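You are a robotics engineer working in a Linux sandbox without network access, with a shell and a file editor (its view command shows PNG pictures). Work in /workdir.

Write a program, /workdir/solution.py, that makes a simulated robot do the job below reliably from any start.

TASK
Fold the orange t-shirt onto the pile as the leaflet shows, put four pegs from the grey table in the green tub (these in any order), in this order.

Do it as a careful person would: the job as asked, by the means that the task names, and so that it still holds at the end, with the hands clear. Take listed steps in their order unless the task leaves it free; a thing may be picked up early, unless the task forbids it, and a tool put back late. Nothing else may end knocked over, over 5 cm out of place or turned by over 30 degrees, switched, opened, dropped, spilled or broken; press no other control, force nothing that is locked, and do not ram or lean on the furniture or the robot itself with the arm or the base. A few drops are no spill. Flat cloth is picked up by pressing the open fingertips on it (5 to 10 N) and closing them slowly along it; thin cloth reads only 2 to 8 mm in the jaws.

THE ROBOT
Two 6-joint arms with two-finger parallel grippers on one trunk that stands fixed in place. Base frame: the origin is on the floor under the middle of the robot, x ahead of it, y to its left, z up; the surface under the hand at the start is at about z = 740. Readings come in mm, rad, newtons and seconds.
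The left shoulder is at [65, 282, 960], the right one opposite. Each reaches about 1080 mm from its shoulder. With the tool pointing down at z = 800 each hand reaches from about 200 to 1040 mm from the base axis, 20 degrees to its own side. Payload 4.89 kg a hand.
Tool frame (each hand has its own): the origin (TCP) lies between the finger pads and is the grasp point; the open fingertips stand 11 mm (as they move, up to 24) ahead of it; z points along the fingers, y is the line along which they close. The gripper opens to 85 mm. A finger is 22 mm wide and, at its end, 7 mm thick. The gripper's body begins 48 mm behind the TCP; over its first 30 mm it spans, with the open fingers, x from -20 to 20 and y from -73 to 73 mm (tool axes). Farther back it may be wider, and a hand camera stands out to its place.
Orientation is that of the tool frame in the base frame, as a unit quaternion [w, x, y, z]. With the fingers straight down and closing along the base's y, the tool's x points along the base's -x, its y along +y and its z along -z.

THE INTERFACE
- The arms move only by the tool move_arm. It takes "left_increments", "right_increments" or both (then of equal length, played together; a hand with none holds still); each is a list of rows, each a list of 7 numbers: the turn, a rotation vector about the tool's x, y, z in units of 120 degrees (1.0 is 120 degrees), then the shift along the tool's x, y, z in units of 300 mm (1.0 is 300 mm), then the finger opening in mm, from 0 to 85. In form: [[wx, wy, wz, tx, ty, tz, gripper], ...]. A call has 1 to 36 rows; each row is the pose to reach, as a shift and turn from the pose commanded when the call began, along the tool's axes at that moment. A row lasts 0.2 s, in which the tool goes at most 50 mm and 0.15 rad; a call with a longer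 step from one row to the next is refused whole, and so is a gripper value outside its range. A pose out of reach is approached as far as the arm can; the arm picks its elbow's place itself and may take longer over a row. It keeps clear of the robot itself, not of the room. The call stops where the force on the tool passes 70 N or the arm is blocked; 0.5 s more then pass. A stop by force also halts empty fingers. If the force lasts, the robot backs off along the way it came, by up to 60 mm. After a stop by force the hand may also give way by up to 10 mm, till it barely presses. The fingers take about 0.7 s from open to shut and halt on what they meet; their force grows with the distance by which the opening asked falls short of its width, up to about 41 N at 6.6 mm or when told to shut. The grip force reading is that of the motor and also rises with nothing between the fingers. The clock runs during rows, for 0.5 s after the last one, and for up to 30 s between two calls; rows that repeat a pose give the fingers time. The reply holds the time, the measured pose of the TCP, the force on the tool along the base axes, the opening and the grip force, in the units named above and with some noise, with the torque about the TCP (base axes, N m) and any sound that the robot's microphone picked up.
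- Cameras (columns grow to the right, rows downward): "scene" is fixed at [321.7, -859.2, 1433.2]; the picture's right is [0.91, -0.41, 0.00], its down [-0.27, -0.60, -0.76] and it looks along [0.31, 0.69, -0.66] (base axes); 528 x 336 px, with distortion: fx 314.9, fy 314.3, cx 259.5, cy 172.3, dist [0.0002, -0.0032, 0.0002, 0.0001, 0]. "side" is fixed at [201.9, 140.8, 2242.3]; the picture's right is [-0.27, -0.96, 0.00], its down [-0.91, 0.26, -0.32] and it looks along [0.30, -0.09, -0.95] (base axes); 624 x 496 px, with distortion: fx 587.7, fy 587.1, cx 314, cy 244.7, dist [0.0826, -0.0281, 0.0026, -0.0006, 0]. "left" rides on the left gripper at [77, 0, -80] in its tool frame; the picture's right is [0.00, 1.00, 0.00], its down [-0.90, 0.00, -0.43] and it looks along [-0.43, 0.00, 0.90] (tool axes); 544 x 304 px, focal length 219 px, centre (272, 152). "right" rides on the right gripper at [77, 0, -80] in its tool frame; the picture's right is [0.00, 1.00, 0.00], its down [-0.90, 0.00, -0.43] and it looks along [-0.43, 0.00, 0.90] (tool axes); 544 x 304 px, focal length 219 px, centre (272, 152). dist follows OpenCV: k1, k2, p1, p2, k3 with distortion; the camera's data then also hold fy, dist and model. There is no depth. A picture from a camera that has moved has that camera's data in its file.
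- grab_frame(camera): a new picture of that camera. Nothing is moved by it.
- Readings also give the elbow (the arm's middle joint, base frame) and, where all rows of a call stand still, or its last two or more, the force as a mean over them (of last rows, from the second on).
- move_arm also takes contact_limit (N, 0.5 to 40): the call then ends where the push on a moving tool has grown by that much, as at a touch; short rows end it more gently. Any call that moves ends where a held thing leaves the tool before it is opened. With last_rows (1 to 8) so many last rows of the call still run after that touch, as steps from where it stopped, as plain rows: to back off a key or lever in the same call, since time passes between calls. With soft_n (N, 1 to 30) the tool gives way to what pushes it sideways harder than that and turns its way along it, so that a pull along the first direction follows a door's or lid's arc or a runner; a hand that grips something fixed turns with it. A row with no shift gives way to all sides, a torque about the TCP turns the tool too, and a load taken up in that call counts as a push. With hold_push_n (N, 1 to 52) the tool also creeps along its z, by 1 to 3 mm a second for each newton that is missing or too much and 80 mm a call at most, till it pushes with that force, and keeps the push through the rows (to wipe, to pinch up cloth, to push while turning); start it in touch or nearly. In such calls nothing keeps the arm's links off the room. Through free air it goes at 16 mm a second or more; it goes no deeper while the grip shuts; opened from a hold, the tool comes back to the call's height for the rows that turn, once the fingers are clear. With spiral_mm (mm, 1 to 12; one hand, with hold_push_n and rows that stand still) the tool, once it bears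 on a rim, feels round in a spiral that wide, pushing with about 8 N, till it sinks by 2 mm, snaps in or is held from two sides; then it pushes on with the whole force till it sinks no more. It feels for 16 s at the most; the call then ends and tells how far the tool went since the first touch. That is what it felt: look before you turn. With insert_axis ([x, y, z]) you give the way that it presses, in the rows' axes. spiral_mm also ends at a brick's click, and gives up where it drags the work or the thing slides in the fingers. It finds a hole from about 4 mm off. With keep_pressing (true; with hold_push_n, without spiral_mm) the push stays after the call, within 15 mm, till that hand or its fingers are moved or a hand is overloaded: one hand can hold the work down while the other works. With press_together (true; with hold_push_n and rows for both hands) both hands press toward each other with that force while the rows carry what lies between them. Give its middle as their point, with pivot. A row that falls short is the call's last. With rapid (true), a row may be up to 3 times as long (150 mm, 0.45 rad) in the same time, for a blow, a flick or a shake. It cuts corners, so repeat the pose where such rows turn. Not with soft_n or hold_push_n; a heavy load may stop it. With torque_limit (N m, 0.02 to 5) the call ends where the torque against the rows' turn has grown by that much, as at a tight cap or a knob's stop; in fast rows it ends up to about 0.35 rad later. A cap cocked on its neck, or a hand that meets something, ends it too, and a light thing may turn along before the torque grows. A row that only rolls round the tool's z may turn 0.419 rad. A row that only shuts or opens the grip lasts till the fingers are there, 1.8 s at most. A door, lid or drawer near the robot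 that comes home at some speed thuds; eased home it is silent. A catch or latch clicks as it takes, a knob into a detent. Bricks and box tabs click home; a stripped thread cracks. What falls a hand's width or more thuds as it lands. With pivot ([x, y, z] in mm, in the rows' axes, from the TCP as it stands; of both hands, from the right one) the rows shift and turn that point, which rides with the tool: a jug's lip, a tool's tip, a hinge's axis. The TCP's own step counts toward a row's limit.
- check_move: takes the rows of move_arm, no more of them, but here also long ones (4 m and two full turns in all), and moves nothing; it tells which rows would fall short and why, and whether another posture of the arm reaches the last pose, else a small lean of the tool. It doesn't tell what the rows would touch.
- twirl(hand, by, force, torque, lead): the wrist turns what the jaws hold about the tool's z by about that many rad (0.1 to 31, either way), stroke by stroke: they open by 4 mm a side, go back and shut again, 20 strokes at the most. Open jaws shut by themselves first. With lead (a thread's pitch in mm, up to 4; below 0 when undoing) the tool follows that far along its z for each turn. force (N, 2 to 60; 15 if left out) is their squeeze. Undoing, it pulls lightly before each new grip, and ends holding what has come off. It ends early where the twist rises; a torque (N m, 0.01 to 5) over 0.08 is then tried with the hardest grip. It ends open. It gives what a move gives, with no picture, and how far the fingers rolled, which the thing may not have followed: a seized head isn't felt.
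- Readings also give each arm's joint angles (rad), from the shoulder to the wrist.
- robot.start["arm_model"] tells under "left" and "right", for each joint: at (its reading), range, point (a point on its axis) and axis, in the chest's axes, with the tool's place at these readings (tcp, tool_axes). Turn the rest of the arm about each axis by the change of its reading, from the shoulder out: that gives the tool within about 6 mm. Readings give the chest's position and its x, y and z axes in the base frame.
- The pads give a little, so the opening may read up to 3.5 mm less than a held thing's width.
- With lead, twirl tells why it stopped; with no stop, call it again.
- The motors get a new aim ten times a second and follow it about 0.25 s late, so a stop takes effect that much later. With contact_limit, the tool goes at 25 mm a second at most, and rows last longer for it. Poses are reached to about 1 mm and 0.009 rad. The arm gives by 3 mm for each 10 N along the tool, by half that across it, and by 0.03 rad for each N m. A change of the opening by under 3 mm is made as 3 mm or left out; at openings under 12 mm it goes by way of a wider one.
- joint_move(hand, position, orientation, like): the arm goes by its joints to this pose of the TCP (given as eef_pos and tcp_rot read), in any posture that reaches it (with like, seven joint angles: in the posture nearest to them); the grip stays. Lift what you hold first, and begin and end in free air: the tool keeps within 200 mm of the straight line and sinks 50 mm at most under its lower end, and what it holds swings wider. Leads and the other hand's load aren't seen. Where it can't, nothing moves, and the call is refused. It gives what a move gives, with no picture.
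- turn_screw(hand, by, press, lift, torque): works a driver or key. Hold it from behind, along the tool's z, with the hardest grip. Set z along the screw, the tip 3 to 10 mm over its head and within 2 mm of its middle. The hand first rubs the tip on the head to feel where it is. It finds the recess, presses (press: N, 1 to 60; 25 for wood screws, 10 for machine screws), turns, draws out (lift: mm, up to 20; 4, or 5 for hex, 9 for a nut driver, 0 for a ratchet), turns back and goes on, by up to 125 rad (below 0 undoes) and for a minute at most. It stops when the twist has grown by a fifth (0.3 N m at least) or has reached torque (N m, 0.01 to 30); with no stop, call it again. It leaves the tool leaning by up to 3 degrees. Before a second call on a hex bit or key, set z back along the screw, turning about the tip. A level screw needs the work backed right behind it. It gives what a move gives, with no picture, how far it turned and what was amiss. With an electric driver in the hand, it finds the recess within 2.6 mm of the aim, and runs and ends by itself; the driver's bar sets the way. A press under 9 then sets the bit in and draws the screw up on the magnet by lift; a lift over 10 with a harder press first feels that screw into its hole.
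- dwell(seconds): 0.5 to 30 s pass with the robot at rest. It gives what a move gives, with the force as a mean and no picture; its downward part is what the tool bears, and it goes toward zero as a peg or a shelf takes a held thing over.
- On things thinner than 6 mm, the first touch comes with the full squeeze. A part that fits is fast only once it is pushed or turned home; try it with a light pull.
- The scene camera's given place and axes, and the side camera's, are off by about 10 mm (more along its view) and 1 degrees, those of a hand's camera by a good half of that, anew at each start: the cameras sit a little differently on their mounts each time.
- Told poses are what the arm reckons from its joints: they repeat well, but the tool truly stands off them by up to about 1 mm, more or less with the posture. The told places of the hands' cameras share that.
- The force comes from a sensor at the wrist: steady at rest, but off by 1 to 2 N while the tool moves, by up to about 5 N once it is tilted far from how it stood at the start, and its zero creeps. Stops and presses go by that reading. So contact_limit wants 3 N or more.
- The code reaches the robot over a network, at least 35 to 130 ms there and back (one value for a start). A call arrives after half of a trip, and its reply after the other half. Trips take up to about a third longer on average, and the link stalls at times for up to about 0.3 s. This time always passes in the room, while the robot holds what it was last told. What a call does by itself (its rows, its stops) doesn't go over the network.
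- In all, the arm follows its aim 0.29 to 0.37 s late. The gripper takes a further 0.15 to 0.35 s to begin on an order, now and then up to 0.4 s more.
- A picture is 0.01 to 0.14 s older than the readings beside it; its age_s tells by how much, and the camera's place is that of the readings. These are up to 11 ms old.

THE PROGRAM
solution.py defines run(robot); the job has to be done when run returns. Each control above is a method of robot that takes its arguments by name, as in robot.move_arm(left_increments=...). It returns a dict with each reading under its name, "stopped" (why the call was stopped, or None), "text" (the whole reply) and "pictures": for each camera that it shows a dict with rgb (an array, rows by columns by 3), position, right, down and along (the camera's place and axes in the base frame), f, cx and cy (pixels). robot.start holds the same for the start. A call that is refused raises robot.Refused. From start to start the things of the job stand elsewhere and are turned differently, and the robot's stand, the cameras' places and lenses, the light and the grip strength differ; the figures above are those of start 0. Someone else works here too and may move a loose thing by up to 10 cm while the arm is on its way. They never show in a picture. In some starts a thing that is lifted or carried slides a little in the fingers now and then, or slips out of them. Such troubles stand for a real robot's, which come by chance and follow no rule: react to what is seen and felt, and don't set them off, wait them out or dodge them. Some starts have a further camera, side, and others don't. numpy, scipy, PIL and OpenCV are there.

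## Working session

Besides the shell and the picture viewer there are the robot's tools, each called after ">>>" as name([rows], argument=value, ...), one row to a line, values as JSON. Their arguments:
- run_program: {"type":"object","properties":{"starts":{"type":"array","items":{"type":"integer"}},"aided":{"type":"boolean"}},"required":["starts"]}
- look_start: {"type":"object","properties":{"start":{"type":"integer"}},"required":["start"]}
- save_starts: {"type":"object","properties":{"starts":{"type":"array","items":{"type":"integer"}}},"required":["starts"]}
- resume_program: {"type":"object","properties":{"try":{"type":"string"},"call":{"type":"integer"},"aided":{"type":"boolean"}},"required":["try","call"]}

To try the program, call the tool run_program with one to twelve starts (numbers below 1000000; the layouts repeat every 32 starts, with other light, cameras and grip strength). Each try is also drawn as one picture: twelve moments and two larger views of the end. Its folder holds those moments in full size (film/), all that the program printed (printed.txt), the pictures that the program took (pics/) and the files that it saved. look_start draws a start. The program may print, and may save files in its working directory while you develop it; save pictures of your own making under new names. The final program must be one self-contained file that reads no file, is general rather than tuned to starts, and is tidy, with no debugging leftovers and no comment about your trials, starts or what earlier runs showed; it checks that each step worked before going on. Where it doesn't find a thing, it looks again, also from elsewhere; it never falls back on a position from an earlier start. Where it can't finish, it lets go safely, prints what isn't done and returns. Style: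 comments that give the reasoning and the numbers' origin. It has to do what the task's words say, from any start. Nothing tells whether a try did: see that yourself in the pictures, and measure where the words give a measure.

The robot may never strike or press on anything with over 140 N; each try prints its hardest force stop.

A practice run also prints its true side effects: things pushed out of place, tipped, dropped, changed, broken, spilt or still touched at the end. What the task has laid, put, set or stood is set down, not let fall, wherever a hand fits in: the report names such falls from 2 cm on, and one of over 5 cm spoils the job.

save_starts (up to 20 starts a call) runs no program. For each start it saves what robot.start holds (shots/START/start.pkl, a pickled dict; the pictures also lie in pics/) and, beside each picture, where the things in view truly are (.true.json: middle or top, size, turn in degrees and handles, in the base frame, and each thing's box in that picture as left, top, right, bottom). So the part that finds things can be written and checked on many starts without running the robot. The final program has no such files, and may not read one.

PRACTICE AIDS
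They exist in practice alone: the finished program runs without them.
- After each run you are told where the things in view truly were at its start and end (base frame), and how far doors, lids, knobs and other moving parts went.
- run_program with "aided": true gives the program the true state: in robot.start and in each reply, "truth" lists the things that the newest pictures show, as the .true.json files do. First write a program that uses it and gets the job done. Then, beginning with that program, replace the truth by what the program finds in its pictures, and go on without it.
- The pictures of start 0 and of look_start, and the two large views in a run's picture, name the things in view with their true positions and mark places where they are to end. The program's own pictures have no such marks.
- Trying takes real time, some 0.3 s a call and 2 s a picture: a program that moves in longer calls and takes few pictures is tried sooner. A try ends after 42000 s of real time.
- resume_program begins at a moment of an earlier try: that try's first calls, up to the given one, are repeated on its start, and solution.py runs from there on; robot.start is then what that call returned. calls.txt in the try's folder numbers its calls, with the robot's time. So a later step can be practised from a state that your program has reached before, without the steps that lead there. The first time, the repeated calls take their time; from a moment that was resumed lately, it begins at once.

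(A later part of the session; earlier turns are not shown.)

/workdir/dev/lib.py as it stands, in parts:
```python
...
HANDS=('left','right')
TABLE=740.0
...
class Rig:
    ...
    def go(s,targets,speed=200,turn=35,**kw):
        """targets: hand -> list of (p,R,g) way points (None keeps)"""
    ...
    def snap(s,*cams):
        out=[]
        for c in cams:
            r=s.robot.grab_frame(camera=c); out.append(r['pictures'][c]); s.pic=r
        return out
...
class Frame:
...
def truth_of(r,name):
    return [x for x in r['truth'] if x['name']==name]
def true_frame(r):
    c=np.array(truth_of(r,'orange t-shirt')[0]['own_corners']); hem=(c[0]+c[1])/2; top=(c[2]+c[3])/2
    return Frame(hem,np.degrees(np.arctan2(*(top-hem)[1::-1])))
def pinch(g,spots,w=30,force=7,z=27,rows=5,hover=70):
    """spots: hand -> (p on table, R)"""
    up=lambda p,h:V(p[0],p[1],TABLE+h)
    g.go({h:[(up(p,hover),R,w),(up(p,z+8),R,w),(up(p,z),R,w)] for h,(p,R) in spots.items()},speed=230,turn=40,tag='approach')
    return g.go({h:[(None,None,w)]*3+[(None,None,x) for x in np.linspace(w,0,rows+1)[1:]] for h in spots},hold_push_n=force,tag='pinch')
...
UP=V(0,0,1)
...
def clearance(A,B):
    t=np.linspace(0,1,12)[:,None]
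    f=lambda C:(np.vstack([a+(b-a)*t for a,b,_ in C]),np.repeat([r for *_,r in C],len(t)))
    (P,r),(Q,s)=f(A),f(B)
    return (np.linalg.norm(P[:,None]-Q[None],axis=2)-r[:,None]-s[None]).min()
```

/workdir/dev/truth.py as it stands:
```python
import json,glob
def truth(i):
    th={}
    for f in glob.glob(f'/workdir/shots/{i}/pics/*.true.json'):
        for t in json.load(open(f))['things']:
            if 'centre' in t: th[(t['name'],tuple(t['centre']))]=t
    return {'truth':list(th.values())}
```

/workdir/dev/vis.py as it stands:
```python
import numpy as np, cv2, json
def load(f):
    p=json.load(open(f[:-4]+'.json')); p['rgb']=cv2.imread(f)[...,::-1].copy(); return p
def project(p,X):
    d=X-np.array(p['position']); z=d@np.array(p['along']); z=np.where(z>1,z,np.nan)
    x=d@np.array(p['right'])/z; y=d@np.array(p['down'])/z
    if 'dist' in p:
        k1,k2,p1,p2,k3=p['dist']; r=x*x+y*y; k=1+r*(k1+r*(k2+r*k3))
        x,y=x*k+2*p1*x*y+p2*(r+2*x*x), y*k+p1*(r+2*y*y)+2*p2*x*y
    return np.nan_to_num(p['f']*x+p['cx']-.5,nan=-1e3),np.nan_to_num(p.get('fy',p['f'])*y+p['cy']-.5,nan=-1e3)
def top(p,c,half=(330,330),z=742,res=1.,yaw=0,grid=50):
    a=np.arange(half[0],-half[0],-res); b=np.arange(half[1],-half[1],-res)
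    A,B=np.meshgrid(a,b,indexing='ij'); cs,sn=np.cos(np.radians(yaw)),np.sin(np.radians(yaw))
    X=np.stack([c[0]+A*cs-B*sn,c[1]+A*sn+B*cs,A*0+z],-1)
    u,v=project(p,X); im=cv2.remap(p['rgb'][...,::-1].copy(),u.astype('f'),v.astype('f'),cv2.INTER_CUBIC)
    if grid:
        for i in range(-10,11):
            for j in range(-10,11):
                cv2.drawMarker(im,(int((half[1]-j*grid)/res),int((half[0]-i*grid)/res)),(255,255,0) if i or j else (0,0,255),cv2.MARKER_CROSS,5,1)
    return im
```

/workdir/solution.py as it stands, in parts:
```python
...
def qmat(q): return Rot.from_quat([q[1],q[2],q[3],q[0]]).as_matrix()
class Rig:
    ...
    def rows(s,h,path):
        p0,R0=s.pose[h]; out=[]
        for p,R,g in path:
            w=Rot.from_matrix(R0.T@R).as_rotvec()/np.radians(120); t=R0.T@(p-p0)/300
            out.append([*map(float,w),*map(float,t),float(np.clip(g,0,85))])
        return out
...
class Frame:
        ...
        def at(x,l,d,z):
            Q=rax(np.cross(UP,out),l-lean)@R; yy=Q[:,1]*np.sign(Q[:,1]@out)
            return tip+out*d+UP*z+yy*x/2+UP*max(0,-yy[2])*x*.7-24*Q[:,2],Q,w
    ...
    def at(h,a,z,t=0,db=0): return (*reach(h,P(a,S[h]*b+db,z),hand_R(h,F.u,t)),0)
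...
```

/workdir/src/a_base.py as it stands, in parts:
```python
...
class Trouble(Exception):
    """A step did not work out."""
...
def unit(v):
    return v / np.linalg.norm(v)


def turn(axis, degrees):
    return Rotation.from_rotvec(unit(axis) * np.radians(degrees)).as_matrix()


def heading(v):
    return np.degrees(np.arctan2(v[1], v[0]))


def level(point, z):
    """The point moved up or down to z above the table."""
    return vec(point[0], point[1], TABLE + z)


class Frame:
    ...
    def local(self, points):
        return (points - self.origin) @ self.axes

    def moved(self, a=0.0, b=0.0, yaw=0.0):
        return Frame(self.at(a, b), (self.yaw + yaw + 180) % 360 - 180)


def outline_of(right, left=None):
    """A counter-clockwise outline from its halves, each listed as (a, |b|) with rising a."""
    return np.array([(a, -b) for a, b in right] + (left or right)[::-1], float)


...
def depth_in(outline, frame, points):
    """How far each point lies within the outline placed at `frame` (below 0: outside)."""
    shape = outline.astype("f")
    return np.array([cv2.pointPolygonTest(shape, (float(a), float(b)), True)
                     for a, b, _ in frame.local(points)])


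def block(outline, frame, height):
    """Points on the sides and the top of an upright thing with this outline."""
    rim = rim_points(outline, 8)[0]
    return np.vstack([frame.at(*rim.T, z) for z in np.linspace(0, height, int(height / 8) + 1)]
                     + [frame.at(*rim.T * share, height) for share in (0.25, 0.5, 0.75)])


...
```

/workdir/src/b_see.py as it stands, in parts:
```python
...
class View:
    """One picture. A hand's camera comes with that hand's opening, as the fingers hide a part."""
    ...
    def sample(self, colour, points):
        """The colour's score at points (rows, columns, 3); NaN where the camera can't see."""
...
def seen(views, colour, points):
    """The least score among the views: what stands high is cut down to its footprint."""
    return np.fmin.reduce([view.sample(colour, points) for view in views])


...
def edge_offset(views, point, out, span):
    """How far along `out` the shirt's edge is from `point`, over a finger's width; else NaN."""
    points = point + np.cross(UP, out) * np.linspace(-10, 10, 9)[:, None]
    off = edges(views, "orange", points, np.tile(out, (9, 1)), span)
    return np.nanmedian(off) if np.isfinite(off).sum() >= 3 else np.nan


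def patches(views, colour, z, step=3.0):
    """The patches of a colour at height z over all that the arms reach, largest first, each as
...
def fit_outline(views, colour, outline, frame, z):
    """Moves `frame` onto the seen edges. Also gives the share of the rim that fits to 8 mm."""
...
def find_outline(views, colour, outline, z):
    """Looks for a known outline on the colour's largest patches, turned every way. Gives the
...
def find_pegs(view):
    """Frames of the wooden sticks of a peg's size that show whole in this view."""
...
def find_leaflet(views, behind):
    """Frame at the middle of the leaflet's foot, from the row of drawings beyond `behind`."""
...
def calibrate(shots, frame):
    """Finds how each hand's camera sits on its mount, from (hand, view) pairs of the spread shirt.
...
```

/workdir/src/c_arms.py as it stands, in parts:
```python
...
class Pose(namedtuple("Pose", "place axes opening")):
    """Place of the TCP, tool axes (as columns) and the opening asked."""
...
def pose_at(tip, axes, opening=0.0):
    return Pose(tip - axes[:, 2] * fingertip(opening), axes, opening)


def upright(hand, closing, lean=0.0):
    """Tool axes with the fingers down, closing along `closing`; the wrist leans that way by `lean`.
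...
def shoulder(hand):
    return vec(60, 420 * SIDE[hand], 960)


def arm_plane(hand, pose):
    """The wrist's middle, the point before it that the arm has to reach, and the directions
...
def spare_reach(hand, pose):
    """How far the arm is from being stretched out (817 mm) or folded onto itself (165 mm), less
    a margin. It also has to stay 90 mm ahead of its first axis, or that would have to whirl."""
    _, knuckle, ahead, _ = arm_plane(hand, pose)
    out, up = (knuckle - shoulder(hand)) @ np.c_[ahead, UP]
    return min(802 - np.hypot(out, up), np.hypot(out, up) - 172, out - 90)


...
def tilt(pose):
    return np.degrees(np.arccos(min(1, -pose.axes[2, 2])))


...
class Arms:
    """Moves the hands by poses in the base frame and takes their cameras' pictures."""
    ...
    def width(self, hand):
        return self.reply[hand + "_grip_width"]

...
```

```bash
cd /workdir; cat > src/d_place.py <<'E'


# ----------------------------------------------------------------------------------- workplace

class Workplace:
    """The arms, and where the things were last seen."""

    def __init__(self, robot):
        self.robot, self.arms = robot, Arms(robot)
        # `front` is at the middle of the shirt's near edge, with u away from the robot.
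        self.front = self.shirt = self.pile = self.tub = self.leaflet = None
        self.pegs, self.pile_top = [], PILE_TOP

    def room(self, *more, pegs=True):
        """All that the arms must keep off, as a tree of points."""
        parts = [vec(0, 0, 0), *more] + [block(PEG, peg, PEG_TOP) for peg in self.pegs if pegs]
        if self.pile:
            parts.append(block(PILE * 1.08, self.pile, self.pile_top))
        if self.tub:
            parts.append(block(TUB, self.tub, TUB_TOP))
        if self.leaflet:
            b, z = np.mgrid[-LEAFLET_HALF:LEAFLET_HALF:43j, 0:LEAFLET_TOP:28j].reshape(2, -1)
            back = LEAFLET_DEPTH + (LEAFLET_SLOPE - LEAFLET_DEPTH / LEAFLET_TOP) * z
            parts += [self.leaflet.at(LEAFLET_SLOPE * z, b, z), self.leaflet.at(back, b, z)]
            # A screen stands behind the table: nothing is known to be free past the last thing.
            last = max(np.vstack(parts)[:, 0].max(), *(peg.origin[0] for peg in self.pegs), 0)
            parts.append(Frame((last + 15, 0), 0).at(0, *np.mgrid[-999:999:20, 0:700:20].reshape(2, -1)))
        return cKDTree(np.vstack(parts))

    def travel(self, goals, height=110):
        self.arms.travel(goals, self.room(), height)

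    def look(self, frame, *places, hands=HANDS):
        """Pictures from the camera places (a, b, z, yaw) in `frame`, which the right hand mirrors.

        The hands tilt back by 12 degrees, so that the cameras look more nearly straight down.
        """
        views = []
        for a, b, z, yaw in places:
            goals = {}
            for hand in hands:
                axes = turn(UP, frame.yaw + SIDE[hand] * yaw) @ turn(vec(0, 1, 0), 180 + 12)
                tcp = frame.at(a, SIDE[hand] * b, z) - axes @ CAMERA
                goals[hand] = aim(hand, Pose(tcp, axes, 85).tip, axes, 85)
            self.travel(goals)
            views += [self.arms.view(hand) for hand in hands]
        return views

    def find_shirt(self):
        """Finds the spread shirt, and sets the hands' cameras right by it."""
        views = [View(picture, 85 if camera in HANDS else None)
                 for camera, picture in self.robot.start["pictures"].items()]
        for _ in range(3):
            found = [patch for view in views for patch in patches([view], "orange", 1.5)]
            middle = max(found, key=len).mean(0) if found else vec(600, 0, TABLE)
            views = self.look(Frame(middle, 0), (-90, 200, 480, 0))
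            shirt, share = find_outline(views, "orange", SHIRT, 1.5)
            if share > 0.45:
                break
        else:
            raise Trouble("no spread orange t-shirt is to be seen")
        self.front = shirt.moved(SHIRT_LENGTH, 0, 180)
        if abs(self.front.yaw) > 45:
            raise Trouble("the shirt's hem is not toward the robot")
        views = self.look(self.front, (130, 200, 480, 0), (200, 240, 340, -90), (30, 170, 260, -45))
        self.shirt, self.arms.mounts = calibrate(list(zip(HANDS * 3, views)), shirt)
        self.front = self.shirt.moved(SHIRT_LENGTH, 0, 180)

    def look_round(self, shift=0):
        """Finds pile, tub, leaflet and pegs. With `shift` the cameras stand elsewhere."""
        places = [(80, 420), (290, 420), (500, 420), (400, 140)]
        views = self.look(self.front, *[(a - shift, b - shift, 470, 0) for a, b in places])
        pile, share = find_outline(views[:4], "blue", PILE, PILE_TOP - 8)
        self.pile = pile if share > 0.5 else self.pile
        tub, share = find_outline(views, "green", TUB, TUB_TOP)
        self.tub = tub if share > 0.5 else self.tub
        self.leaflet = find_leaflet(views[-2:], self.front.moved(SHIRT_LENGTH)) or self.leaflet
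        # Of each peg the sighting from the nearest camera is kept.
        sightings = [(np.linalg.norm(peg.origin - view.place), peg)
                     for view in views for peg in find_pegs(view)]
        self.pegs = []
        for _, peg in sorted(sightings, key=lambda sighting: sighting[0]):
            in_tub = self.tub and depth_in(TUB, self.tub, peg.origin[None])[0] > 0
            if not in_tub and all(np.linalg.norm(peg.origin - p.origin) > 18 for p in self.pegs):
                self.pegs.append(peg)

    def find_things(self):
        for shift in (0, 60, -40):
            self.look_round(shift)
            if self.pile and self.tub and self.leaflet:
                return
        raise Trouble("the pile, the green tub or the leaflet is not to be seen")

    def see_shirt(self, outline, z):
        """Fits an outline to the shirt, from elsewhere if need be. Gives the views."""
        middle = outline[:, 0].max() / 2
        for place in ((middle - 90, 170, 200 + 1.3 * middle, 0), (middle - 130, 200, 480, -20)):
            views = self.look(self.shirt, place)
            frame, share = fit_outline(views, "orange", outline, self.shirt, z)
            if share > 0.6:
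                self.shirt = frame
                return views
        raise Trouble("the shirt has not the shape that it should have now")

    def let_go(self):
        """Lowers what a hand still holds till it touches, opens, and draws the hands up."""
        arms = self.arms
        for hand in HANDS:
            pose = arms.pose[hand]
            if pose.opening < 1.5 < arms.width(hand):
                low = aim(hand, level(pose.tip, 3), pose.axes) or pose
                arms.go({hand: [low]}, contact_limit=5)
            pose = arms.pose[hand]._replace(opening=max(pose.opening, 30))
            high = level(pose.tip, max(150, pose.tip[2] - TABLE))
            arms.go({hand: [pose] * 3 + [aim(hand, high, pose.axes, pose.opening) or pose]})
E
cat > src/e_shirt.py <<'E'


# --------------------------------------------------------------------------------------- shirt

# A place on the cloth's edge, and the level direction that leads off the cloth there.
Spot = namedtuple("Spot", "point out")
# A pinch: the inner finger stands `depth` within the edge, and the outer one, set just outside,
# sweeps the edge up to it. The thicker the cloth, the more the hand leans to the outer finger,
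# which has to reach the table. `least` is the width that tells cloth from empty jaws.
Pinch = namedtuple("Pinch", "depth opening lean least")
SHEET, LAYERS, BUNDLE = Pinch(28, 32, 3, 1.5), Pinch(28, 34, 5, 2.0), Pinch(30, 42, 12, 4.0)


def pinch_pose(hand, spot, pinch, z=1.0, opening=None):
    """The pose for a pinch, z above it. What lean the reach calls for goes about the line of
    closing if that will do, as both fingers then still touch."""
    opening = pinch.opening if opening is None else opening
    inner, axes = spot.point - spot.out * pinch.depth, upright(hand, spot.out, pinch.lean)
    for hinge, most in ((spot.out, 25), (None, 70)):
        ends = [aim(hand, level(inner + spot.out * d, 5), axes, 0, hinge) for d in (0, 20)]
        if all(end is not None and tilt(end) <= most for end in ends):
            axes = max(ends, key=tilt).axes
            # The lowest corner of a fingertip (22 by 7 mm) is to be z above the table.
            corner = 11 * abs(axes[2, 0]) + (opening / 2 + 7) * abs(axes[2, 1])
            tip = level(inner + spot.out * opening / 2 * np.cos(np.radians(pinch.lean)), corner + z)
            return pose_at(tip, axes, opening) if z < 20 else aim(hand, tip, axes, opening)
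    raise Trouble("the shirt's edge is out of reach")


def take_hold(work, spots, pinch, z=1.5, find_edge=HANDS):
    """Pinches the cloth at each hand's spot, whose edge lies z high. Gives the points held."""
    arms, held = work.arms, {}
    for attempt in range(4):
        todo = {hand: spot for hand, spot in spots.items() if hand not in held}
        work.travel({hand: pinch_pose(hand, spot, pinch, 55) for hand, spot in todo.items()},
                    height=55 if attempt else 110)
        for hand, (point, out) in todo.items():
            view = arms.view(hand)
            if hand in find_edge:
                off = edge_offset([view], level(point, z), out, 25)
                if np.isnan(off):
                    raise Trouble("the shirt's edge is not where it was")
                # After a miss the fingers take a little more, then a little less.
                todo[hand] = Spot(point + out * (off + (0, -3, 3, -6)[attempt]), out)
        arms.go({hand: [pinch_pose(hand, spot, pinch, high) for high in (9, 1)]
                 for hand, spot in todo.items()})
        openings = pinch.opening * np.r_[1, 1, np.linspace(1, 0, 9)[1:], 0, 0]
        arms.go({hand: [pinch_pose(hand, spot, pinch, 1, opening) for opening in openings]
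                 for hand, spot in todo.items()}, hold_push_n=7)
        held.update({hand: spot.point - spot.out * pinch.depth for hand, spot in todo.items()
                     if arms.width(hand) >= pinch.least})
        if len(held) == len(spots):
            return held
        release(work, {hand: spot.out for hand, spot in todo.items() if hand not in held})
    raise Trouble("the cloth won't be pinched")


def outward(pose, out):
    return pose.axes[:, 1] * np.sign(pose.axes[:, 1] @ out)


def release(work, outs, opening=36):
    """Lets the cloth go: the finger on its side stays put while the other one opens, then the
    hand rises off the edge and rights itself."""
    ways = {}
    for hand, out in outs.items():
        pose = work.arms.pose[hand]
        y = outward(pose, out)
        shift, slant = (y + 2 * UP * max(0, -y[2])) * opening / 2, np.degrees(np.arcsin(-y[2]))
        ways[hand] = [Pose(pose.place + shift * f, pose.axes, opening) for f in (0.1, 0.3, 0.6, 1)]
        for z in (8, 18, 30, 45, 60, 75, 90):
            axes = turn(np.cross(UP, out), -np.clip(slant, 0, 0.22 * z)) @ pose.axes
            ways[hand].append(aim(hand, pose.tip + shift + UP * z + out * min(z, 25), axes, opening))
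    work.arms.go(ways)


def slide_off(work, out, opening=30):
    """Lets the thick fold go: both hands open and draw out level, so as not to lift its top."""
    ways = {}
    for hand in HANDS:
        pose = work.arms.pose[hand]
        y = outward(pose, out)
        shift = (y + 1.4 * UP * max(0, -y[2])) * opening / 2
        ways[hand] = [Pose(pose.place + shift * f, pose.axes, opening) for f in (0.1, 0.3, 0.6, 1)]
        for run, z in ((8, 2), (15, 2), (23, 2), (30, 2), (38, 2), (44, 10), (50, 40), (50, 80)):
            ways[hand].append(aim(hand, pose.tip + shift + out * run + UP * z, pose.axes, opening))
    work.arms.go(ways)


def landing_shift(work):
    """How far to the left to lay the turned shirt, whose sleeves then come between pile and tub.
    It leaves the most room round the shirt, up to the 40 mm that a hand needs."""
    things = work.room().data
    things = things[things[:, 2] == TABLE]

    def room_left(b):
        return min(40, -depth_in(SHIRT, work.front.moved(-8, b), things).max()) - 0.05 * abs(b)

    return max(range(-80, 81, 5), key=room_left)


def turn_face_down(work):
    """Step 1. The shirt is lifted by its hem till it hangs free, swung toward the robot, and
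    drawn out again over its front, which pulls it smooth."""
    front, shift, spots = work.front, landing_shift(work), {}
    for hand, side in SIDE.items():
        # Close to its shoulder a hand has to lean outward, and then takes the corner's other edge.
        spots[hand] = Spot(front.at(0, side * (SHIRT_HALF - 13)), -front.u)
        if tilt(pinch_pose(hand, spots[hand], SHEET)) > 15:
            spots[hand] = Spot(front.at(20, side * SHIRT_HALF), side * front.v)
    held = take_hold(work, spots, SHEET)

    def carry(*path, **options):
        ways = {hand: [] for hand in HANDS}
        for (a, z, lean, share), hand in product(path, HANDS):
            inset, b, _ = front.local(held[hand])
            axes = turn(front.v, lean) @ upright(hand, spots[hand].out)
            ways[hand].append(aim(hand, front.at(a - inset, b + shift * share, z), axes))
        work.arms.go(ways, **options)

    # The swing is brisk, so that the sleeves fly out instead of being trodden under.
    carry((193, 200, 0, 0), (358, 370, 0, 0.5), (358, 475, 0, 1))
    carry((8, 475, 0, 1), (228, 230, 0, 1), speed=640, rapid=True)
    carry((228, 230, 0, 1), (390, 35, 15, 1), (430, 6, 20, 1))
    release(work, {hand: spot.out if abs(spot.out @ front.u) < 0.5 else front.u
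                   for hand, spot in spots.items()})
    work.shirt = front.moved(-8, shift)
    views = work.see_shirt(SHIRT, 1.5)
    # The chest print is not orange, so plain cloth there is the back.
    chest = work.shirt.at(np.arange(100, 280, 4)[:, None], np.arange(-60, 60, 4), 2)
    if np.mean(seen(views, "orange", chest) < 0.5) > 0.06:
        raise Trouble("the shirt does not lie face down")
    return views


def cuff_spot(work, views, side, hand):
    """Where to pinch a sleeve, and whether that is on its edge: near the cuff's tip if there is
    room for the hand, else farther down the cuff, else farther in on the sleeve."""
    tip, end = (work.shirt.at(a, side * b, 1.5) for a, b in (SLEEVE_TIP, CUFF_END))
    down, room = unit(end - tip), work.room()
    out = np.cross(UP, down) * side
    tip -= down * np.nan_to_num(edge_offset(views, tip - 30 * out, -down, 30))
    tip += out * np.nan_to_num(edge_offset(views, tip + 30 * down, out, 30))
    for inset, along in product((0, 20, 40, 60), (13, 30, 50, 70)):
        spot = Spot(tip + down * along - out * inset, out)
        if clearance(room, hand, pinch_pose(hand, spot, SHEET)) > 0:
            return spot, inset == 0
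    raise Trouble("no room for a hand at the sleeve")


def flap_way(shirt, side, hand, held, out):
    """The arc on which a held point goes over the fold line, and `out` as it ends up.

    The arc is flatter than a half circle, lest the shirt be lifted. The hand turns with the edge
    and leans by 40 degrees to lay it down. The fold's bend takes up some 9 mm of cloth.
    """
    a, b, _ = shirt.local(held)
    line = PILE_HALF + 4.5
    radius, swing = side * b - line, 2 * side * np.degrees(np.arcsin(out @ shirt.u))
    laid = out - 2 * shirt.v * (out @ shirt.v)
    way = []
    for f in np.linspace(0, 1, 11)[1:]:
        tip = shirt.at(a, side * (line + radius * np.cos(np.pi * f)),
                       2 + 0.8 * radius * np.sin(np.pi * f) + 11 * f)
        axes = turn(np.cross(UP, laid), 40 * f) @ turn(UP, swing * f) @ upright(hand, out)
        way.append(aim(hand, tip, axes))
    return way, laid


def fold_side(work, views, side, outline):
    """Steps 2 and 3: one hand takes the sleeve, the other the flank near the hem."""
    shirt = work.shirt
    flank = Spot(shirt.at(SHIRT_LENGTH - 58, side * SHIRT_HALF, 1.5), side * shirt.v)
    flank = flank._replace(point=flank.point + flank.out * np.nan_to_num(edge_offset(views, *flank, 30)))

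    def plan(far, near):
        cuff, on_edge = cuff_spot(work, views, side, near)
        spots = {far: flank, near: cuff}
        ways = [[pinch_pose(hand, spots[hand], SHEET)] + flap_way(
            shirt, side, hand, spots[hand].point - spots[hand].out * SHEET.depth, spots[hand].out)[0]
            for hand in HANDS]
        margin = min(gap(dict(zip(HANDS, poses))) for poses in zip(*ways))
        return min(margin, 20), spots, HANDS if on_edge else (far,)

    # The hand of that side reaches out farthest, unless the arms would then come too close.
    _, spots, find_edge = max(plan(*HANDS[::side]), plan(*HANDS[::-side]), key=lambda p: p[0])
    held = take_hold(work, spots, SHEET, find_edge=find_edge)
    arcs = {hand: flap_way(shirt, side, hand, held[hand], spots[hand].out) for hand in HANDS}
    work.arms.go({hand: way for hand, (way, _) in arcs.items()}, speed=200)
    release(work, {hand: laid for hand, (_, laid) in arcs.items()})
    return work.see_shirt(outline, 4)


def end_spots(work, views, a, b, z):
    """Two spots, b to either side of the middle, on the shirt's far edge near `a`."""
    spots, u = {}, work.shirt.u
    for hand, side in SIDE.items():
        point = work.shirt.at(a, side * b, z)
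        spots[hand] = Spot(point + u * np.nan_to_num(edge_offset(views, point, u, 30)), u)
    return spots


def fold_hem(work, views):
    """Step 4, first half: the hem goes up to the collar."""
    shirt = work.shirt
    held = take_hold(work, end_spots(work, views, SHIRT_LENGTH, 68, 4), LAYERS, 4)
    ways = {hand: [] for hand in HANDS}
    for f, hand in product(np.linspace(0, 1, 13)[1:], HANDS):
        # The bend takes up cloth: the fold's outside comes 7 mm short of the arc's middle.
        a, b, _ = shirt.local(held[hand])
        middle = PILE_LENGTH + COLLAR_TIP + 7 + 3
        tip = shirt.at(middle + (a - middle) * np.cos(np.pi * f), b,
                       2 + 0.7 * (a - middle) * np.sin(np.pi * f) + 14 * f)
        ways[hand].append(aim(hand, tip, upright(hand, shirt.u, -35 * f)))
    work.arms.go(ways, speed=220)
    release(work, {hand: -shirt.u for hand in HANDS})
    return work.see_shirt(PACKET, 10)


def see_pile(work):
    for place in ((-70, 0, 340, 0), (-110, -60, 480, 0)):
        views = work.look(work.pile, place, hands=["right" if work.pile.origin[1] < 0 else "left"])
        pile, share = find_outline(views, "blue", PILE, PILE_TOP - 8)
        if share > 0.7:
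            work.pile = pile
            return
    raise Trouble("the pile is not to be seen")


def lay_on_pile(work, views):
    """Steps 4 and 5. Lifted by its fold the packet hangs collar down, its front away from the
    robot. The collar is set down past the pile's far edge and drawn on, and the fold is laid
    toward the robot: that turns the packet over and leaves it taut."""
    shirt, length = work.shirt, PILE_LENGTH + COLLAR_TIP
    spots = end_spots(work, views, length, 70, 8)
    see_pile(work)
    held = take_hold(work, spots, BUNDLE, 8)
    pile, grips = work.pile, {hand: shirt.local(held[hand]) for hand in HANDS}

    def over(hand, frame, a, z, lean=0):
        return aim(hand, frame.at(a, grips[hand][1], z), upright(hand, frame.u, lean))

    def reachable(a):
        poses = [over(hand, pile, a, PILE_TOP + 200) for hand in HANDS]
        return all(pose is not None and tilt(pose) < 58 for pose in poses)

    far = next(filter(reachable, range(165, -60, -5)), None)
    if far is None:
        raise Trouble("the pile is out of reach")
    lift = ((170, 40, 12), (130, 130, 8), (60, 200, 0), (50, 280, 0))
    work.arms.go({hand: [over(hand, shirt, *step) for step in lift] for hand in HANDS}, speed=200)
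    ways = {}
    for hand in HANDS:
        # The packet's middle is to come over the pile's middle.
        end = (length + COLLAR_TIP) / 2 - grips[hand][0] - 1
        lay = ((far, 280), (far, PILE_TOP + 180), (min(far, 60), PILE_TOP + 125),
               (end + 48, PILE_TOP + 55), (end, PILE_TOP + 12))
        ways[hand] = [over(hand, pile, *step) for step in lay]
    work.arms.go(ways, speed=200)
    slide_off(work, -pile.u)
    work.pile_top = PILE_TOP + 35


def misfit_on_pile(work):
    """How far the shirt's near, far, right and left edges stand out over the pile's."""
    hand = "right" if work.pile.origin[1] < 0 else "left"
    views = work.look(work.pile, (-70, 0, 400, 0), hands=[hand])
    found = [work.pile.local(patch) for patch in patches(views, "orange", PILE_TOP + 12, step=1.5)]
    found = [points for points in found if np.abs(points.mean(0)[:2]).max() < PILE_HALF]
    if not found:
        raise Trouble("the shirt does not lie on the pile")
    a, b, _ = found[0].T
    return vec(-a.min(), a.max(), -b.min(), b.max()) - np.repeat([PILE_LENGTH / 2, PILE_HALF], 2)


def fold_shirt(work):
    views = turn_face_down(work)
    views = fold_side(work, views, 1, outline_of(OPEN_SIDE, FOLDED_SIDE))
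    views = fold_side(work, views, -1, STRIP)
    lay_on_pile(work, fold_hem(work, views))
    misfit = misfit_on_pile(work)
    print("The shirt's edges (near, far, right, left) are off the pile's by", misfit.round(), "mm.")
E
cat > src/f_pegs.py <<'E'


# ---------------------------------------------------------------------------------------- pegs

# Places in the tub as (a, b, turn, height): two side by side on its floor, with room for a
# finger between them, and two across those. Farther out the knuckles would meet the rim.
TUB_PLACES = ((0, 16, 0, 3), (0, -16, 0, 3), (20, 0, 45, 19), (-20, 0, 45, 19))
PEG_OPENING = 40


def peg_grasp(work, hand, peg):
    """The most upright pose at the peg that the arm reaches and that has room; None if none has.

    A lean along the peg costs little. A lean across it lifts one finger and counts double.
    """
    others = [block(PEG, p, PEG_TOP) for p in work.pegs if np.linalg.norm(p.origin - peg.origin) > 12]
    room, best, least = work.room(*others, pegs=False), None, np.inf
    for along, across, a in product(range(-45, 46, 5), range(-25, 26, 5), (0, 15, -15)):
        cost = abs(along) + 2 * abs(across) + 0.5 * abs(a)
        axes = turn(peg.v, along) @ upright(hand, peg.v, across)
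        pose = pose_at(peg.at(a, 0, 2 + 11 * abs(axes[2, 0]) + 14 * abs(axes[2, 1])), axes, PEG_OPENING)
        if cost < least and spare_reach(hand, pose) > 4:
            margin = clearance(room, hand, pose)
            cost += 3 * max(0, 15 - margin)
            if margin > 0 and cost < least:
                best, least = pose, cost
    return best


def pick_peg(work, hand, peg):
    """Takes a peg and lifts it. Gives the pose of the grasp and the peg's frame."""
    arms = work.arms
    for _ in range(3):
        # From close above, the peg is measured again, till it is where the hand was bound for.
        grasp = peg_grasp(work, hand, peg)
        if grasp is None:
            raise Trouble("a peg can't be reached")
        work.travel({hand: aim(hand, grasp.tip - 70 * grasp.axes[:, 2], grasp.axes, 60)})
        expected, found = peg.origin, find_pegs(arms.view(hand))
        peg = min(found, key=lambda p: np.linalg.norm(p.origin - expected), default=None)
        if peg is None or np.linalg.norm(peg.origin - expected) > 120:
            raise Trouble("a peg is not where it was")
        work.pegs = [peg] + [p for p in work.pegs if np.linalg.norm(p.origin - expected) > 12]
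        if np.linalg.norm(peg.origin - expected) < 12:
            break
    grasp = peg_grasp(work, hand, peg)
    if grasp is None:
        raise Trouble("a peg can't be reached")
    arms.go({hand: [grasp._replace(place=grasp.place - 25 * grasp.axes[:, 2])] * 2})
    arms.go({hand: [grasp]}, contact_limit=8)
    arms.go({hand: [arms.pose[hand]._replace(opening=0.0)] * 4})
    if not 9 < arms.width(hand) < 20:
        raise Trouble("the fingers missed a peg")
    grasp = arms.pose[hand]
    work.pegs.remove(peg)
    arms.go({hand: [aim(hand, grasp.tip - 45 * grasp.axes[:, 2], grasp.axes)]}, speed=150)
    return grasp, peg


def holding(hand, grasp, peg, place, z):
    """The pose that has the peg at `place` and z higher than it lay, by a turn about the upright."""
    poses = []
    for yaw in (place.yaw - peg.yaw, place.yaw - peg.yaw + 180):
        spin = turn(UP, yaw)
        poses.append(pose_at(place.origin + spin @ (grasp.tip - peg.origin) + UP * z, spin @ grasp.axes))
    return max(poses, key=lambda pose: pose.axes[:, 0] @ vec(-1, 0.6 * SIDE[hand], 0))


def carry_peg(work, hand, goal):
    """Carries low, and round the pile: a peg that slips then falls on the table, and not far."""
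    vias = [work.front.at(a, b) for a, b in product((60, 220, 380), range(-600, 601, 150))]
    work.arms.travel({hand: goal}, work.room(block(PILE * 1.2, work.pile, 130)), 80, vias)
    if work.arms.width(hand) < 9:
        raise Trouble("a peg slipped from the fingers")


def set_down(work, hand, pose):
    """Lowers the peg till it touches, at most 6 mm past `pose`, and lets it go there. If it
    touches over 25 mm too early it is on the tub's rim, and is kept."""
    arms = work.arms
    arms.go({hand: [pose._replace(place=pose.place - 6 * UP)]}, contact_limit=4)
    if arms.pose[hand].place[2] > pose.place[2] + 25:
        return False
    down = arms.pose[hand]._replace(opening=26.0)
    arms.go({hand: [down] * 4 + [aim(hand, level(down.tip, 110), down.axes, 26.0)]}, speed=150)
    return True


def pass_on(work, hand, peg):
    """Lays a peg on the free place where the shirt was, within easy reach of both hands."""
    grasp, peg = pick_peg(work, hand, peg)
    room = work.room()
    places = [Frame(work.front.at(a, b), peg.yaw + yaw)
              for a, b, yaw in product((120, 200, 280), (-100, 0, 100), range(0, 180, 45))]

    def fit(place):
        pose = holding(hand, grasp, peg, place, 25)
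        straight = [pose_at(place.origin, upright(h, place.v)) for h in HANDS]
        return (min(100, clearance(room, hand, pose), spare_reach(hand, pose) * 2,
                    *(2 * spare_reach(h, p) for h, p in zip(HANDS, straight))) - 0.1 * tilt(pose))

    place = max(places, key=fit)
    carry_peg(work, hand, holding(hand, grasp, peg, place, 15))
    if not set_down(work, hand, holding(hand, grasp, peg, place, 0)):
        raise Trouble("something lies where a peg was to be set down")
    work.pegs.append(place)
    stand_by(work, hand)
    return place


def stand_by(work, hand):
    axes = upright(hand, work.front.v)
    work.travel({hand: aim(hand, work.front.at(150, SIDE[hand] * 380, 220), axes, 60)})


def put_in_tub(work, hand, peg, slot):
    grasp, peg = pick_peg(work, hand, peg)
    a, b, yaw, z = slot
    for _ in range(4):
        # The tub is measured from above the place; if it has moved, the hand follows it.
        expected = work.tub
        carry_peg(work, hand, holding(hand, grasp, peg, expected.moved(a, b, yaw), 85))
        work.tub, share = fit_outline([work.arms.view(hand)], "green", TUB, expected, TUB_TOP)
        if share < 0.35:
            work.tub = expected
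            above = work.front.moved(*work.front.local(expected.origin)[:2]).at(-40, 0, 300)
            carry_peg(work, hand, aim(hand, above, upright(hand, work.front.v)))
            tub, share = find_outline([work.arms.view(hand)], "green", TUB, TUB_TOP)
            work.tub = tub if share > 0.4 else expected
        elif np.linalg.norm(work.tub.origin - expected.origin) < 15:
            place = work.tub.moved(a, b, yaw)
            work.arms.go({hand: [holding(hand, grasp, peg, place, TUB_TOP + 12)]})
            if set_down(work, hand, holding(hand, grasp, peg, place, z)):
                return
    raise Trouble("a peg can't be set down in the tub")


def move_peg(work, peg, slot):
    """The hand next to the tub puts the peg in. A peg that this hand can't take upright is first
    passed on, since a leaning hand doesn't fit into the tub."""
    filler = min(HANDS, key=lambda hand: np.linalg.norm(shoulder(hand) - work.tub.origin))
    grasps = {hand: peg_grasp(work, hand, peg) for hand in HANDS}
    leans = {hand: np.inf if grasp is None else tilt(grasp) for hand, grasp in grasps.items()}
    if leans[filler] > 8:
        hand = min(HANDS, key=leans.get)
        if hand != filler:
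            stand_by(work, filler)
        peg = pass_on(work, hand, peg)
    put_in_tub(work, filler, peg, slot)


def clear_pegs(work):
    """Puts the pegs in the tub; gives how many went in. After a trouble it looks round anew."""
    count = 0
    for shift in (0, 60, 0, -40, 0, 60, 0, -40):
        work.look_round(shift)
        if count >= 4 and not work.pegs:
            break
        try:
            for hand in HANDS:
                stand_by(work, hand)
            while work.pegs:
                peg = min(work.pegs, key=lambda p: np.linalg.norm(p.origin - work.tub.origin))
                move_peg(work, peg, TUB_PLACES[min(count, 3)])
                count += 1
        except Trouble as trouble:
            print(f"Looking again, because {trouble}.")
            work.let_go()
    return count


def run(robot):
    work, left = Workplace(robot), "The shirt is not on the pile and the pegs are not in the tub"
    try:
        work.find_shirt()
        work.find_things()
        fold_shirt(work)
        left = "Not all pegs are in the tub"
        count = clear_pegs(work)
        if count < 4 or work.pegs:
            raise Trouble(f"{count} went in and {len(work.pegs)} lie on the table")
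        print("The shirt is on the pile and the pegs are in the tub.")
    except (Trouble, robot.Refused) as trouble:
        print(f"{left}: {trouble}.")
        try:
            work.let_go()
        except (Trouble, robot.Refused) as trouble:
            print(f"The hands could not be drawn clear: {trouble}.")
E
cat > dev/build.sh <<'E'
#!/bin/bash
# usage: build.sh [overlay ...]
cd /workdir; cat src/*.py "$@" > solution.py; python -m pyflakes solution.py 2>/dev/null; python -c "import solution"
E
chmod +x dev/build.sh; dev/build.sh; wc -l solution.py
cat > /tmp/c.py <<'E'
import sys,glob; sys.path[:0]=['.','dev']
from solution import *
from vis import load
from truth import truth
import lib
for i in range(0,32,3):
    T=truth(i); F=lib.true_frame(T); f=Frame(F.o,F.yaw); out=[]
    for cam in ('scene','left','right'):
        v=View(load(f'shots/{i}/pics/000_{cam}.png'),85 if cam in HANDS else None)
        G=lambda a0,a1,b:f.at(np.arange(a0,a1,4.)[:,None],np.arange(-b,b,4.),0)
        s=v.sample('orange',G(20,120,140)); fl=v.sample('orange',G(-160,-90,300)); flw=v.sample('wood',G(-160,-90,300))
        out+=[cam,np.round(np.nanpercentile(s,[50]),2),np.round(np.nanpercentile(fl,[50,95]),2),np.round(np.nanpercentile(flw,[50,95]),2),[len(p) for p in patches([v],'orange',1.5)[:2]]]
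    print(i,*out)
E
python /tmp/c.py 2>/dev/null
```

```text
1094 solution.py
0 scene [0.95] [0.33 0.47] [0.72 0.94] [17819, 849] left [1.05] [nan nan] [nan nan] [12532] right [1.08] [nan nan] [nan nan] [15060]
3 scene [0.77] [0.25 0.31] [0.63 0.77] [19456, 320] left [0.93] [nan nan] [nan nan] [10991] right [nan] [nan nan] [nan nan] [8952]
6 scene [0.38] [0.04 0.22] [-0.17 -0.  ] [15276, 555] left [nan] [nan nan] [nan nan] [3915] right [nan] [nan nan] [nan nan] [6916]
9 scene [-0.15] [0.04 0.36] [-0.12  0.72] [13281, 3807] left [0.97] [nan nan] [nan nan] [5708] right [1.02] [nan nan] [nan nan] [11443]
12 scene [0.94] [0.31 0.38] [0.66 0.81] [17938, 119] left [nan] [nan nan] [nan nan] [12101] right [1.03] [nan nan] [nan nan] [13931]
15 scene [0.72] [-0.14  0.31] [0.05 0.71] [16031, 2386] left [0.94] [nan nan] [nan nan] [11886] right [0.92] [nan nan] [nan nan] [13873]
18 scene [0.96] [0.34 0.43] [0.62 0.75] [18308, 1297] left [1.01] [nan nan] [nan nan] [11207] right [1.04] [nan nan] [nan nan] [13632]
21 scene [1.05] [0.05 0.26] [0.02 0.46] [16340, 573] left [1.13] [nan nan] [nan nan] [11855] right [1.09] [nan nan] [nan nan] [11143]
24 scene [1.06] [0.01 0.36] [-0.04  0.79] [12123, 86] left [1.18] [nan nan] [nan nan] [14392] right [0.71] [0.12 0.15] [0.36 0.44] [1028]
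27 scene [0.71] [0.25 0.31] [0.56 0.72] [17934, 1421] left [0.89] [nan nan] [nan nan] [13631] right [0.88] [nan nan] [nan nan] [12505]
30 scene [1.1] [0.36 0.43] [0.94 1.07] [17700, 811] left [1.15] [nan nan] [nan nan] [13695] right [1.19] [nan nan] [nan nan] [12197]
```

```bash
cd /workdir; python - <<'E'
import sys; sys.path[:0]=['dev']
from truth import truth
import lib, numpy as np
for i in range(32):
    T=truth(i); F=lib.true_frame(T); l=lib.truth_of(T,'leaflet'); print(i,[(np.round(F.M.T@(np.array(t['centre'])-F.o)),t['size'],round(t['yaw']-F.yaw)) for t in l], len(lib.truth_of(T,'folded t-shirt')), end=' | ' if i%2==0 else '\n')
import json,glob
for f in glob.glob('/workdir/shots/24/pics/*.true.json'):
    print([t['name'] for t in json.load(open(f))['things']])
E
ls runs/009_start8; head -20 runs/009_start8/calls.txt; nproc
```

```text
0 [] 2 | 1 [] 2
2 [] 2 | 3 [] 2
4 [] 1 | 5 [] 2
6 [(array([575., -38., 133.]), [420.0, 193.0, 265.0], -92)] 2 | 7 [] 2
8 [] 2 | 9 [] 2
10 [] 2 | 11 [(array([587., -79., 133.]), [420.0, 193.0, 265.0], -84)] 2
12 [] 2 | 13 [] 2
14 [] 2 | 15 [] 2
16 [] 2 | 17 [] 2
18 [] 2 | 19 [] 2
20 [] 2 | 21 [] 2
22 [] 2 | 23 [] 2
24 [] 0 | 25 [(array([601.,   7., 133.]), [420.0, 193.0, 265.0], -77)] 2
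26 [] 2 | 27 [] 2
28 [(array([612.,  81., 133.]), [420.0, 193.0, 265.0], -89)] 2 | 29 [] 2
30 [] 2 | 31 [] 2
['orange t-shirt', 'peg', 'green tub', 'peg', 'peg', 'peg', 'green tub']
['orange t-shirt', 'peg', 'green tub', 'peg', 'peg', 'peg', 'green tub']
['orange t-shirt', 'peg', 'green tub', 'peg', 'peg', 'peg', 'green tub']
['orange t-shirt', 'peg', 'green tub', 'peg', 'peg', 'peg', 'green tub']
calls.txt
film
film.png
pics
printed.txt
solution.py
1 1.5 s move_arm
2 1.6 s grab_frame
3 1.7 s grab_frame
4 4.6 s move_arm
5 4.7 s grab_frame
6 4.8 s grab_frame
7 6.7 s move_arm
8 6.8 s grab_frame
9 6.9 s grab_frame
10 8.8 s move_arm
11 8.9 s grab_frame
12 9.0 s grab_frame
13 10.3 s move_arm
14 13.4 s move_arm
15 17.0 s move_arm
16 19.9 s move_arm
17 22.6 s move_arm
18 25.5 s move_arm
19 28.5 s move_arm
20 28.6 s grab_frame
2
```

```bash
cd /workdir; cat > dev/dry.py <<'E'
"""fake robot: kinematics, flat rendering and a state machine for the cloth"""
import sys,pickle,io,contextlib,os,traceback; sys.path[:0]=['/workdir','/workdir/dev']
import numpy as np, cv2
from scipy.spatial.transform import Rotation as Rot
import solution as S, lib
from solution import Frame, vec, TABLE
from truth import truth
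LEAF=pickle.load(open('/workdir/dev/leaf.pkl','rb')) if os.path.exists('/workdir/dev/leaf.pkl') else {}
def world(i):
    T=truth(i); F=lib.true_frame(T); front=Frame(F.o,F.yaw)
    p=sorted(lib.truth_of(T,'folded t-shirt'),key=lambda t:-t['centre'][2])
    pile=Frame(p[0]['centre'],p[0]['yaw']+90) if p else front.moved(170,-385,-5)
    t=lib.truth_of(T,'green tub')[0]
    leaf=Frame(LEAF[i][:2],LEAF[i][2]) if i in LEAF else front.moved(490,0 if i not in (8,12,27) else -60)
    return front,pile,Frame(t['centre'],t['yaw']),leaf,[Frame(p['centre'],p['yaw']) for p in lib.truth_of(T,'peg')]
class Fake:
    class Refused(Exception): pass
    def __init__(s,i):
        s.start=pickle.load(open(f'/workdir/shots/{i}/start.pkl','rb')); s.r=dict(s.start); s.r['stopped']=None
        s.front,s.pile,s.tub,s.leaf,s.pegs=world(i); s.shirt=s.front.moved(433,0,180); s.stage=0; s.shape=S.SHIRT; s.z=1.5
        s.n=0; s.rows=0; s.pics=0; s.log={}; s.hold={h:None for h in S.HANDS}; s.pose={h:S.Pose(vec(*s.r[h+'_eef_pos']),lib.qmat(s.r[h+'_tcp_rot']),85.) for h in S.HANDS}
        w=S.Workplace.__new__(S.Workplace); w.pegs=[]; w.pile,w.tub,w.leaflet,w.pile_top=s.pile,s.tub,s.leaf,42
        d=w.room().data; s.room=S.cKDTree(d[d[:,0]<d[:,0].max()-.1]); s.notes=[]
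    def where(s):
        n=[f.name for f in traceback.extract_stack() if f.filename.endswith('solution.py')]
        return '.'.join(x[:9] for x in n if x not in('run','go','fold_shirt','clear_pegs','move_peg'))
    def note(s,k,v): s.log[k]=min(s.log.get(k,(999,'')),(round(v),s.where()))
    def move_arm(s,left_increments=None,right_increments=None,**kw):
        s.n+=1; rows={h:r for h,r in (('left',left_increments),('right',right_increments)) if r}; p0=dict(s.pose); k=3 if kw.get('rapid') else 1
        n=len(next(iter(rows.values()))); assert n<=36 and all(len(r)==n for r in rows.values()); s.rows+=n+3
        for j in range(n):
            for h in rows:
                r=rows[h][j]; a=p0[h]; q=S.Pose(a.place+a.axes@np.array(r[3:6])*300,a.axes@Rot.from_rotvec(np.array(r[:3])*np.radians(120)).as_matrix(),r[6]); o=s.pose[h]
                assert np.linalg.norm(q.place-o.place)<=50*k and Rot.from_matrix(q.axes.T@o.axes).magnitude()<=.15*k,(s.n,h,'step')
                s.pose[h]=q; s.note('reach',S.spare_reach(h,q)); s.note('room',S.clearance(s.room,h,q))
                _,_,ahead,left=S.arm_plane(h,q); e=np.cross(q.axes[:,2],left); roll=np.degrees(np.arctan2(np.cross(-e,q.axes[:,0])@q.axes[:,2],-e@q.axes[:,0])); s.note('roll',175-abs(roll))
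                if q.opening<1 and s.hold[h] is None:
                    if 'hold_push_n' in kw: s.hold[h]='cloth'; s.note('pinchlean',-S.tilt(q)); s.notes.append(f"{h[0]}{np.degrees(np.arcsin(q.axes[2,0])):.0f}/{np.degrees(np.arcsin(q.axes[2,1])):.0f}")
                    for p in s.pegs:
                        if np.linalg.norm(p.origin-q.tip)<25 and s.hold[h] is None and 'hold_push_n' not in kw: s.hold[h]=(p,q); s.notes.append(f"P{h[0]}{S.tilt(q):.0f}")
                    if isinstance(s.hold[h],tuple): s.pegs.remove(s.hold[h][0])
            if all(v=='cloth' for v in s.hold.values()):
                if s.stage==4:
                    s.note('laylean',-max(S.tilt(p) for p in s.pose.values()))
                    if s.pile.local(s.pose['left'].tip)[1]<80: s.note('far',-s.pile.local(s.pose['left'].tip)[0])
                if all(p.opening>10 for p in s.pose.values()):
                    s.hold={h:None for h in S.HANDS}; s.stage+=1; mid=(s.pose['left'].tip+s.pose['right'].tip)/2
                    if s.stage==1: s.shirt=s.front.moved(-8,s.front.local(mid)[1]); s.notes.append(f"shift{s.front.local(mid)[1]:.0f}")
                    if s.stage==2: s.shape=S.outline_of(S.OPEN_SIDE,S.FOLDED_SIDE); s.z=3
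                    if s.stage==3: s.shape=S.STRIP
                    if s.stage==4: s.shape=S.PACKET; s.z=9
                    if s.stage==5: s.shirt=s.pile.moved(99.5,0,180); s.z=54
            for h in rows:
                if isinstance(s.hold[h],tuple) and s.pose[h].opening>20:
                    p,g=s.hold[h]; q=s.pose[h]; M=q.axes@g.axes.T; s.pegs.append(Frame(q.tip+M@(p.origin-g.tip),S.heading(M@p.u))); s.hold[h]=None
            s.note('gap',S.gap(s.pose))
        for h in rows:
            q=s.pose[h]; x=Rot.from_matrix(q.axes).as_quat(); s.r[h+'_eef_pos']=list(q.place); s.r[h+'_tcp_rot']=[x[3],*x[:3]]
            s.r[h+'_grip_width']=q.opening if s.hold[h] is None else 6. if s.hold[h]=='cloth' else 14.
        return dict(s.r)
    def grab_frame(s,camera):
        s.pics+=1; q=s.pose[camera]; ax=q.axes@S.CAMERA_AXES; pos=q.place+q.axes@S.CAMERA; im=np.full((304*2,544*2,3),150,np.uint8)
        def poly(P,c):
            d=(P-pos)@ax
            if d[:,2].min()<30: return
            cv2.fillPoly(im,[np.round((d[:,:2]/d[:,2:]*438+(543.5,303.5))*8).astype(np.int32)],c,shift=3)
        O=(225,118,58)
        if s.stage<5: poly(s.shirt.at(*s.shape.T,s.z),O)
        if s.stage==0: poly(s.shirt.at(*(S.PILE*.4+(170,0)).T,2),(230,230,230))
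        for z in (0,34): poly(s.pile.at(*S.PILE.T,z),(70,110,170))
        if s.stage==5: poly(s.shirt.at(*s.shape.T,s.z),O)
        for z in (0,20,40,55): poly(s.tub.at(*(S.TUB*(.86+.14*z/55)).T,z),(50,120,50))
        for p in s.pegs: poly(p.at(*S.PEG.T,8),(190,155,105))
        face=lambda b,z:s.leaf.at(.51*np.array(z),b,z)
        poly(face([-210,210,210,-210],[0,0,265,265]),(235,235,235))
        for b,w in zip((165,82,0,-82,-165),(33,26,14,14,14)): poly(face([b-w,b+w,b+w,b-w],[145,145,185,185]),O)
        r=dict(s.r); r['pictures']={camera:dict(rgb=cv2.resize(im,(544,304),interpolation=cv2.INTER_AREA),position=pos,right=ax[:,0],down=ax[:,1],along=ax[:,2],f=219,cx=272,cy=152)}
        return r
if __name__=='__main__':
    for i in map(int,sys.argv[1:]):
        f=Fake(i); out=io.StringIO()
        with contextlib.redirect_stdout(out): S.run(f)
        txt=[l for l in out.getvalue().split('\n') if l and 'are off the' not in l and 'is on the pile and the pegs' not in l and not l.startswith('#')]
        bad={k:v if k in('gap','room','reach','roll') else v[0] for k,v in f.log.items() if v[0]<dict(gap=25,room=4,reach=-4,roll=25,pinchlean=-14,laylean=-45,far=999)[k]}
        print(i,f'calls {f.n} pics {f.pics} t {f.rows*.2:.0f}',bad,' '.join(f.notes),txt,flush=True)
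E
time python dev/dry.py 0 2>&1 | tail -20
```

```text
0 calls 19 pics 21 t 47 {'reach': (-10, 'turn_face.release'), 'gap': (18, 'let_go')} l-0/3 r-0/-3 shift35 ["The shirt is not on the pile and the pegs are not in the tub: the shirt's edge is not where it was."]
real	0m12.853s
user	0m10.893s
sys	0m0.775s
```

```bash
cd /workdir; cat > /tmp/d.py <<'E'
import sys; sys.path[:0]=['.','dev']
import dry, solution as S, numpy as np, cv2
f=dry.Fake(0); w=S.Workplace(f); w.find_shirt(); w.find_things(); print(w.arms.mounts, f.shirt.local(w.shirt.origin), f.pile.local(w.pile.origin), f.tub.local(w.tub.origin), f.leaf.local(w.leaflet.origin),len(w.pegs))
eo=S.edge_offset
def e2(views,*a):
    r=eo(views,*a); print(np.round(w.shirt.local(a[0])),r); cv2.imwrite('/tmp/a.png',views[0].picture['rgb'][...,::-1]); return r
S.edge_offset=e2
S.fold_shirt(w)
E
python /tmp/d.py 2>&1 | tail -22
```

```text
{'left': array([ 4.16330157e-03,  1.34485934e-03,  2.83783232e-06, -1.48145594e+00,
        1.65947394e+00,  1.33348788e+00]), 'right': array([ 2.79372512e-03, -3.92968701e-04, -1.88132559e-03,  5.63389080e-01,
        1.06545056e+00,  1.82311227e+00])} [ 0.7484181  -0.12595965  0.        ] [-0.02625237 -0.00280407  0.        ] [-0.71941252  0.76537514  0.        ] [ 1.75042501 -0.2517364   0.        ] 3
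[ 433. -153.    2.] 0.5827435255050659
[433. 153.   2.] 0.19152995944023132
[375. 166.   2.] 0.4920068383216858
[ 77. 234.   2.] 0.23168687522411346
[118. 245.   2.] 0.4404430389404297
[ 77. 234.   2.] 0.23168687522411346
[118. 245.   2.] 0.4404430389404297
[375. 166.   2.] nan
Traceback (most recent call last):
  File "/tmp/d.py", line 8, in <module>
    S.fold_shirt(w)
    ~~~~~~~~~~~~^^^
  File "/workdir/solution.py", line 902, in fold_shirt
    views = fold_side(work, views, 1, outline_of(OPEN_SIDE, FOLDED_SIDE))
  File "/workdir/solution.py", line 811, in fold_side
    held = take_hold(work, spots, SHEET, find_edge=find_edge)
  File "/workdir/solution.py", line 666, in take_hold
    raise Trouble("the shirt's edge is not where it was")
solution.Trouble: the shirt's edge is not where it was
```

```bash
cd /workdir; python - <<'E'
s=open('dev/dry.py').read()
s=s.replace("            if d[:,2].min()<30: return\n","""            c2=[]
            for p,n in zip(d,np.roll(d,-1,0)):
                if p[2]>20: c2.append(p)
                if (p[2]>20)!=(n[2]>20): c2.append(p+(n-p)*(20-p[2])/(n[2]-p[2]))
            if len(c2)<3: return
            d=np.array(c2)
""")
open('dev/dry.py','w').write(s)
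E
time python dev/dry.py 0 2>&1 | tail -20; wc -l src/*
```

```text
0 calls 108 pics 62 t 241 {'reach': (-10, 'turn_face.release'), 'room': (-12, 'put_in_tu.set_down'), 'gap': (2, 'lay_on_pi.slide_off'), 'far': -165} l-0/3 r-0/-3 shift35 l0/-3 r0/-3 l0/3 r-0/3 l-0/-5 r0/5 l0/-12 r-0/12 Pl0 Pl0 Pr10 Pl0 Pr0 Pl0 []
  116 src/a_base.py
  196 src/b_see.py
  197 src/c_arms.py
  115 src/d_place.py
  282 src/e_shirt.py
  188 src/f_pegs.py
 1094 total
real	1m27.992s
user	1m17.414s
sys	0m2.362s
```

```bash
cd /workdir; cat > dev/o_survey.py <<'E'


def run(robot):
    import pickle
    work = Workplace(robot)
    work.find_shirt()
    work.look_round()
    F = lambda f: f and (*f.origin[:2], f.yaw)
    pickle.dump(dict(front=F(work.front), pile=F(work.pile), tub=F(work.tub), leaf=F(work.leaflet), pegs=[F(p) for p in work.pegs], mounts=work.arms.mounts), open("survey.pkl", "wb"))
E
dev/build.sh dev/o_survey.py
```

```text
(no output)
```

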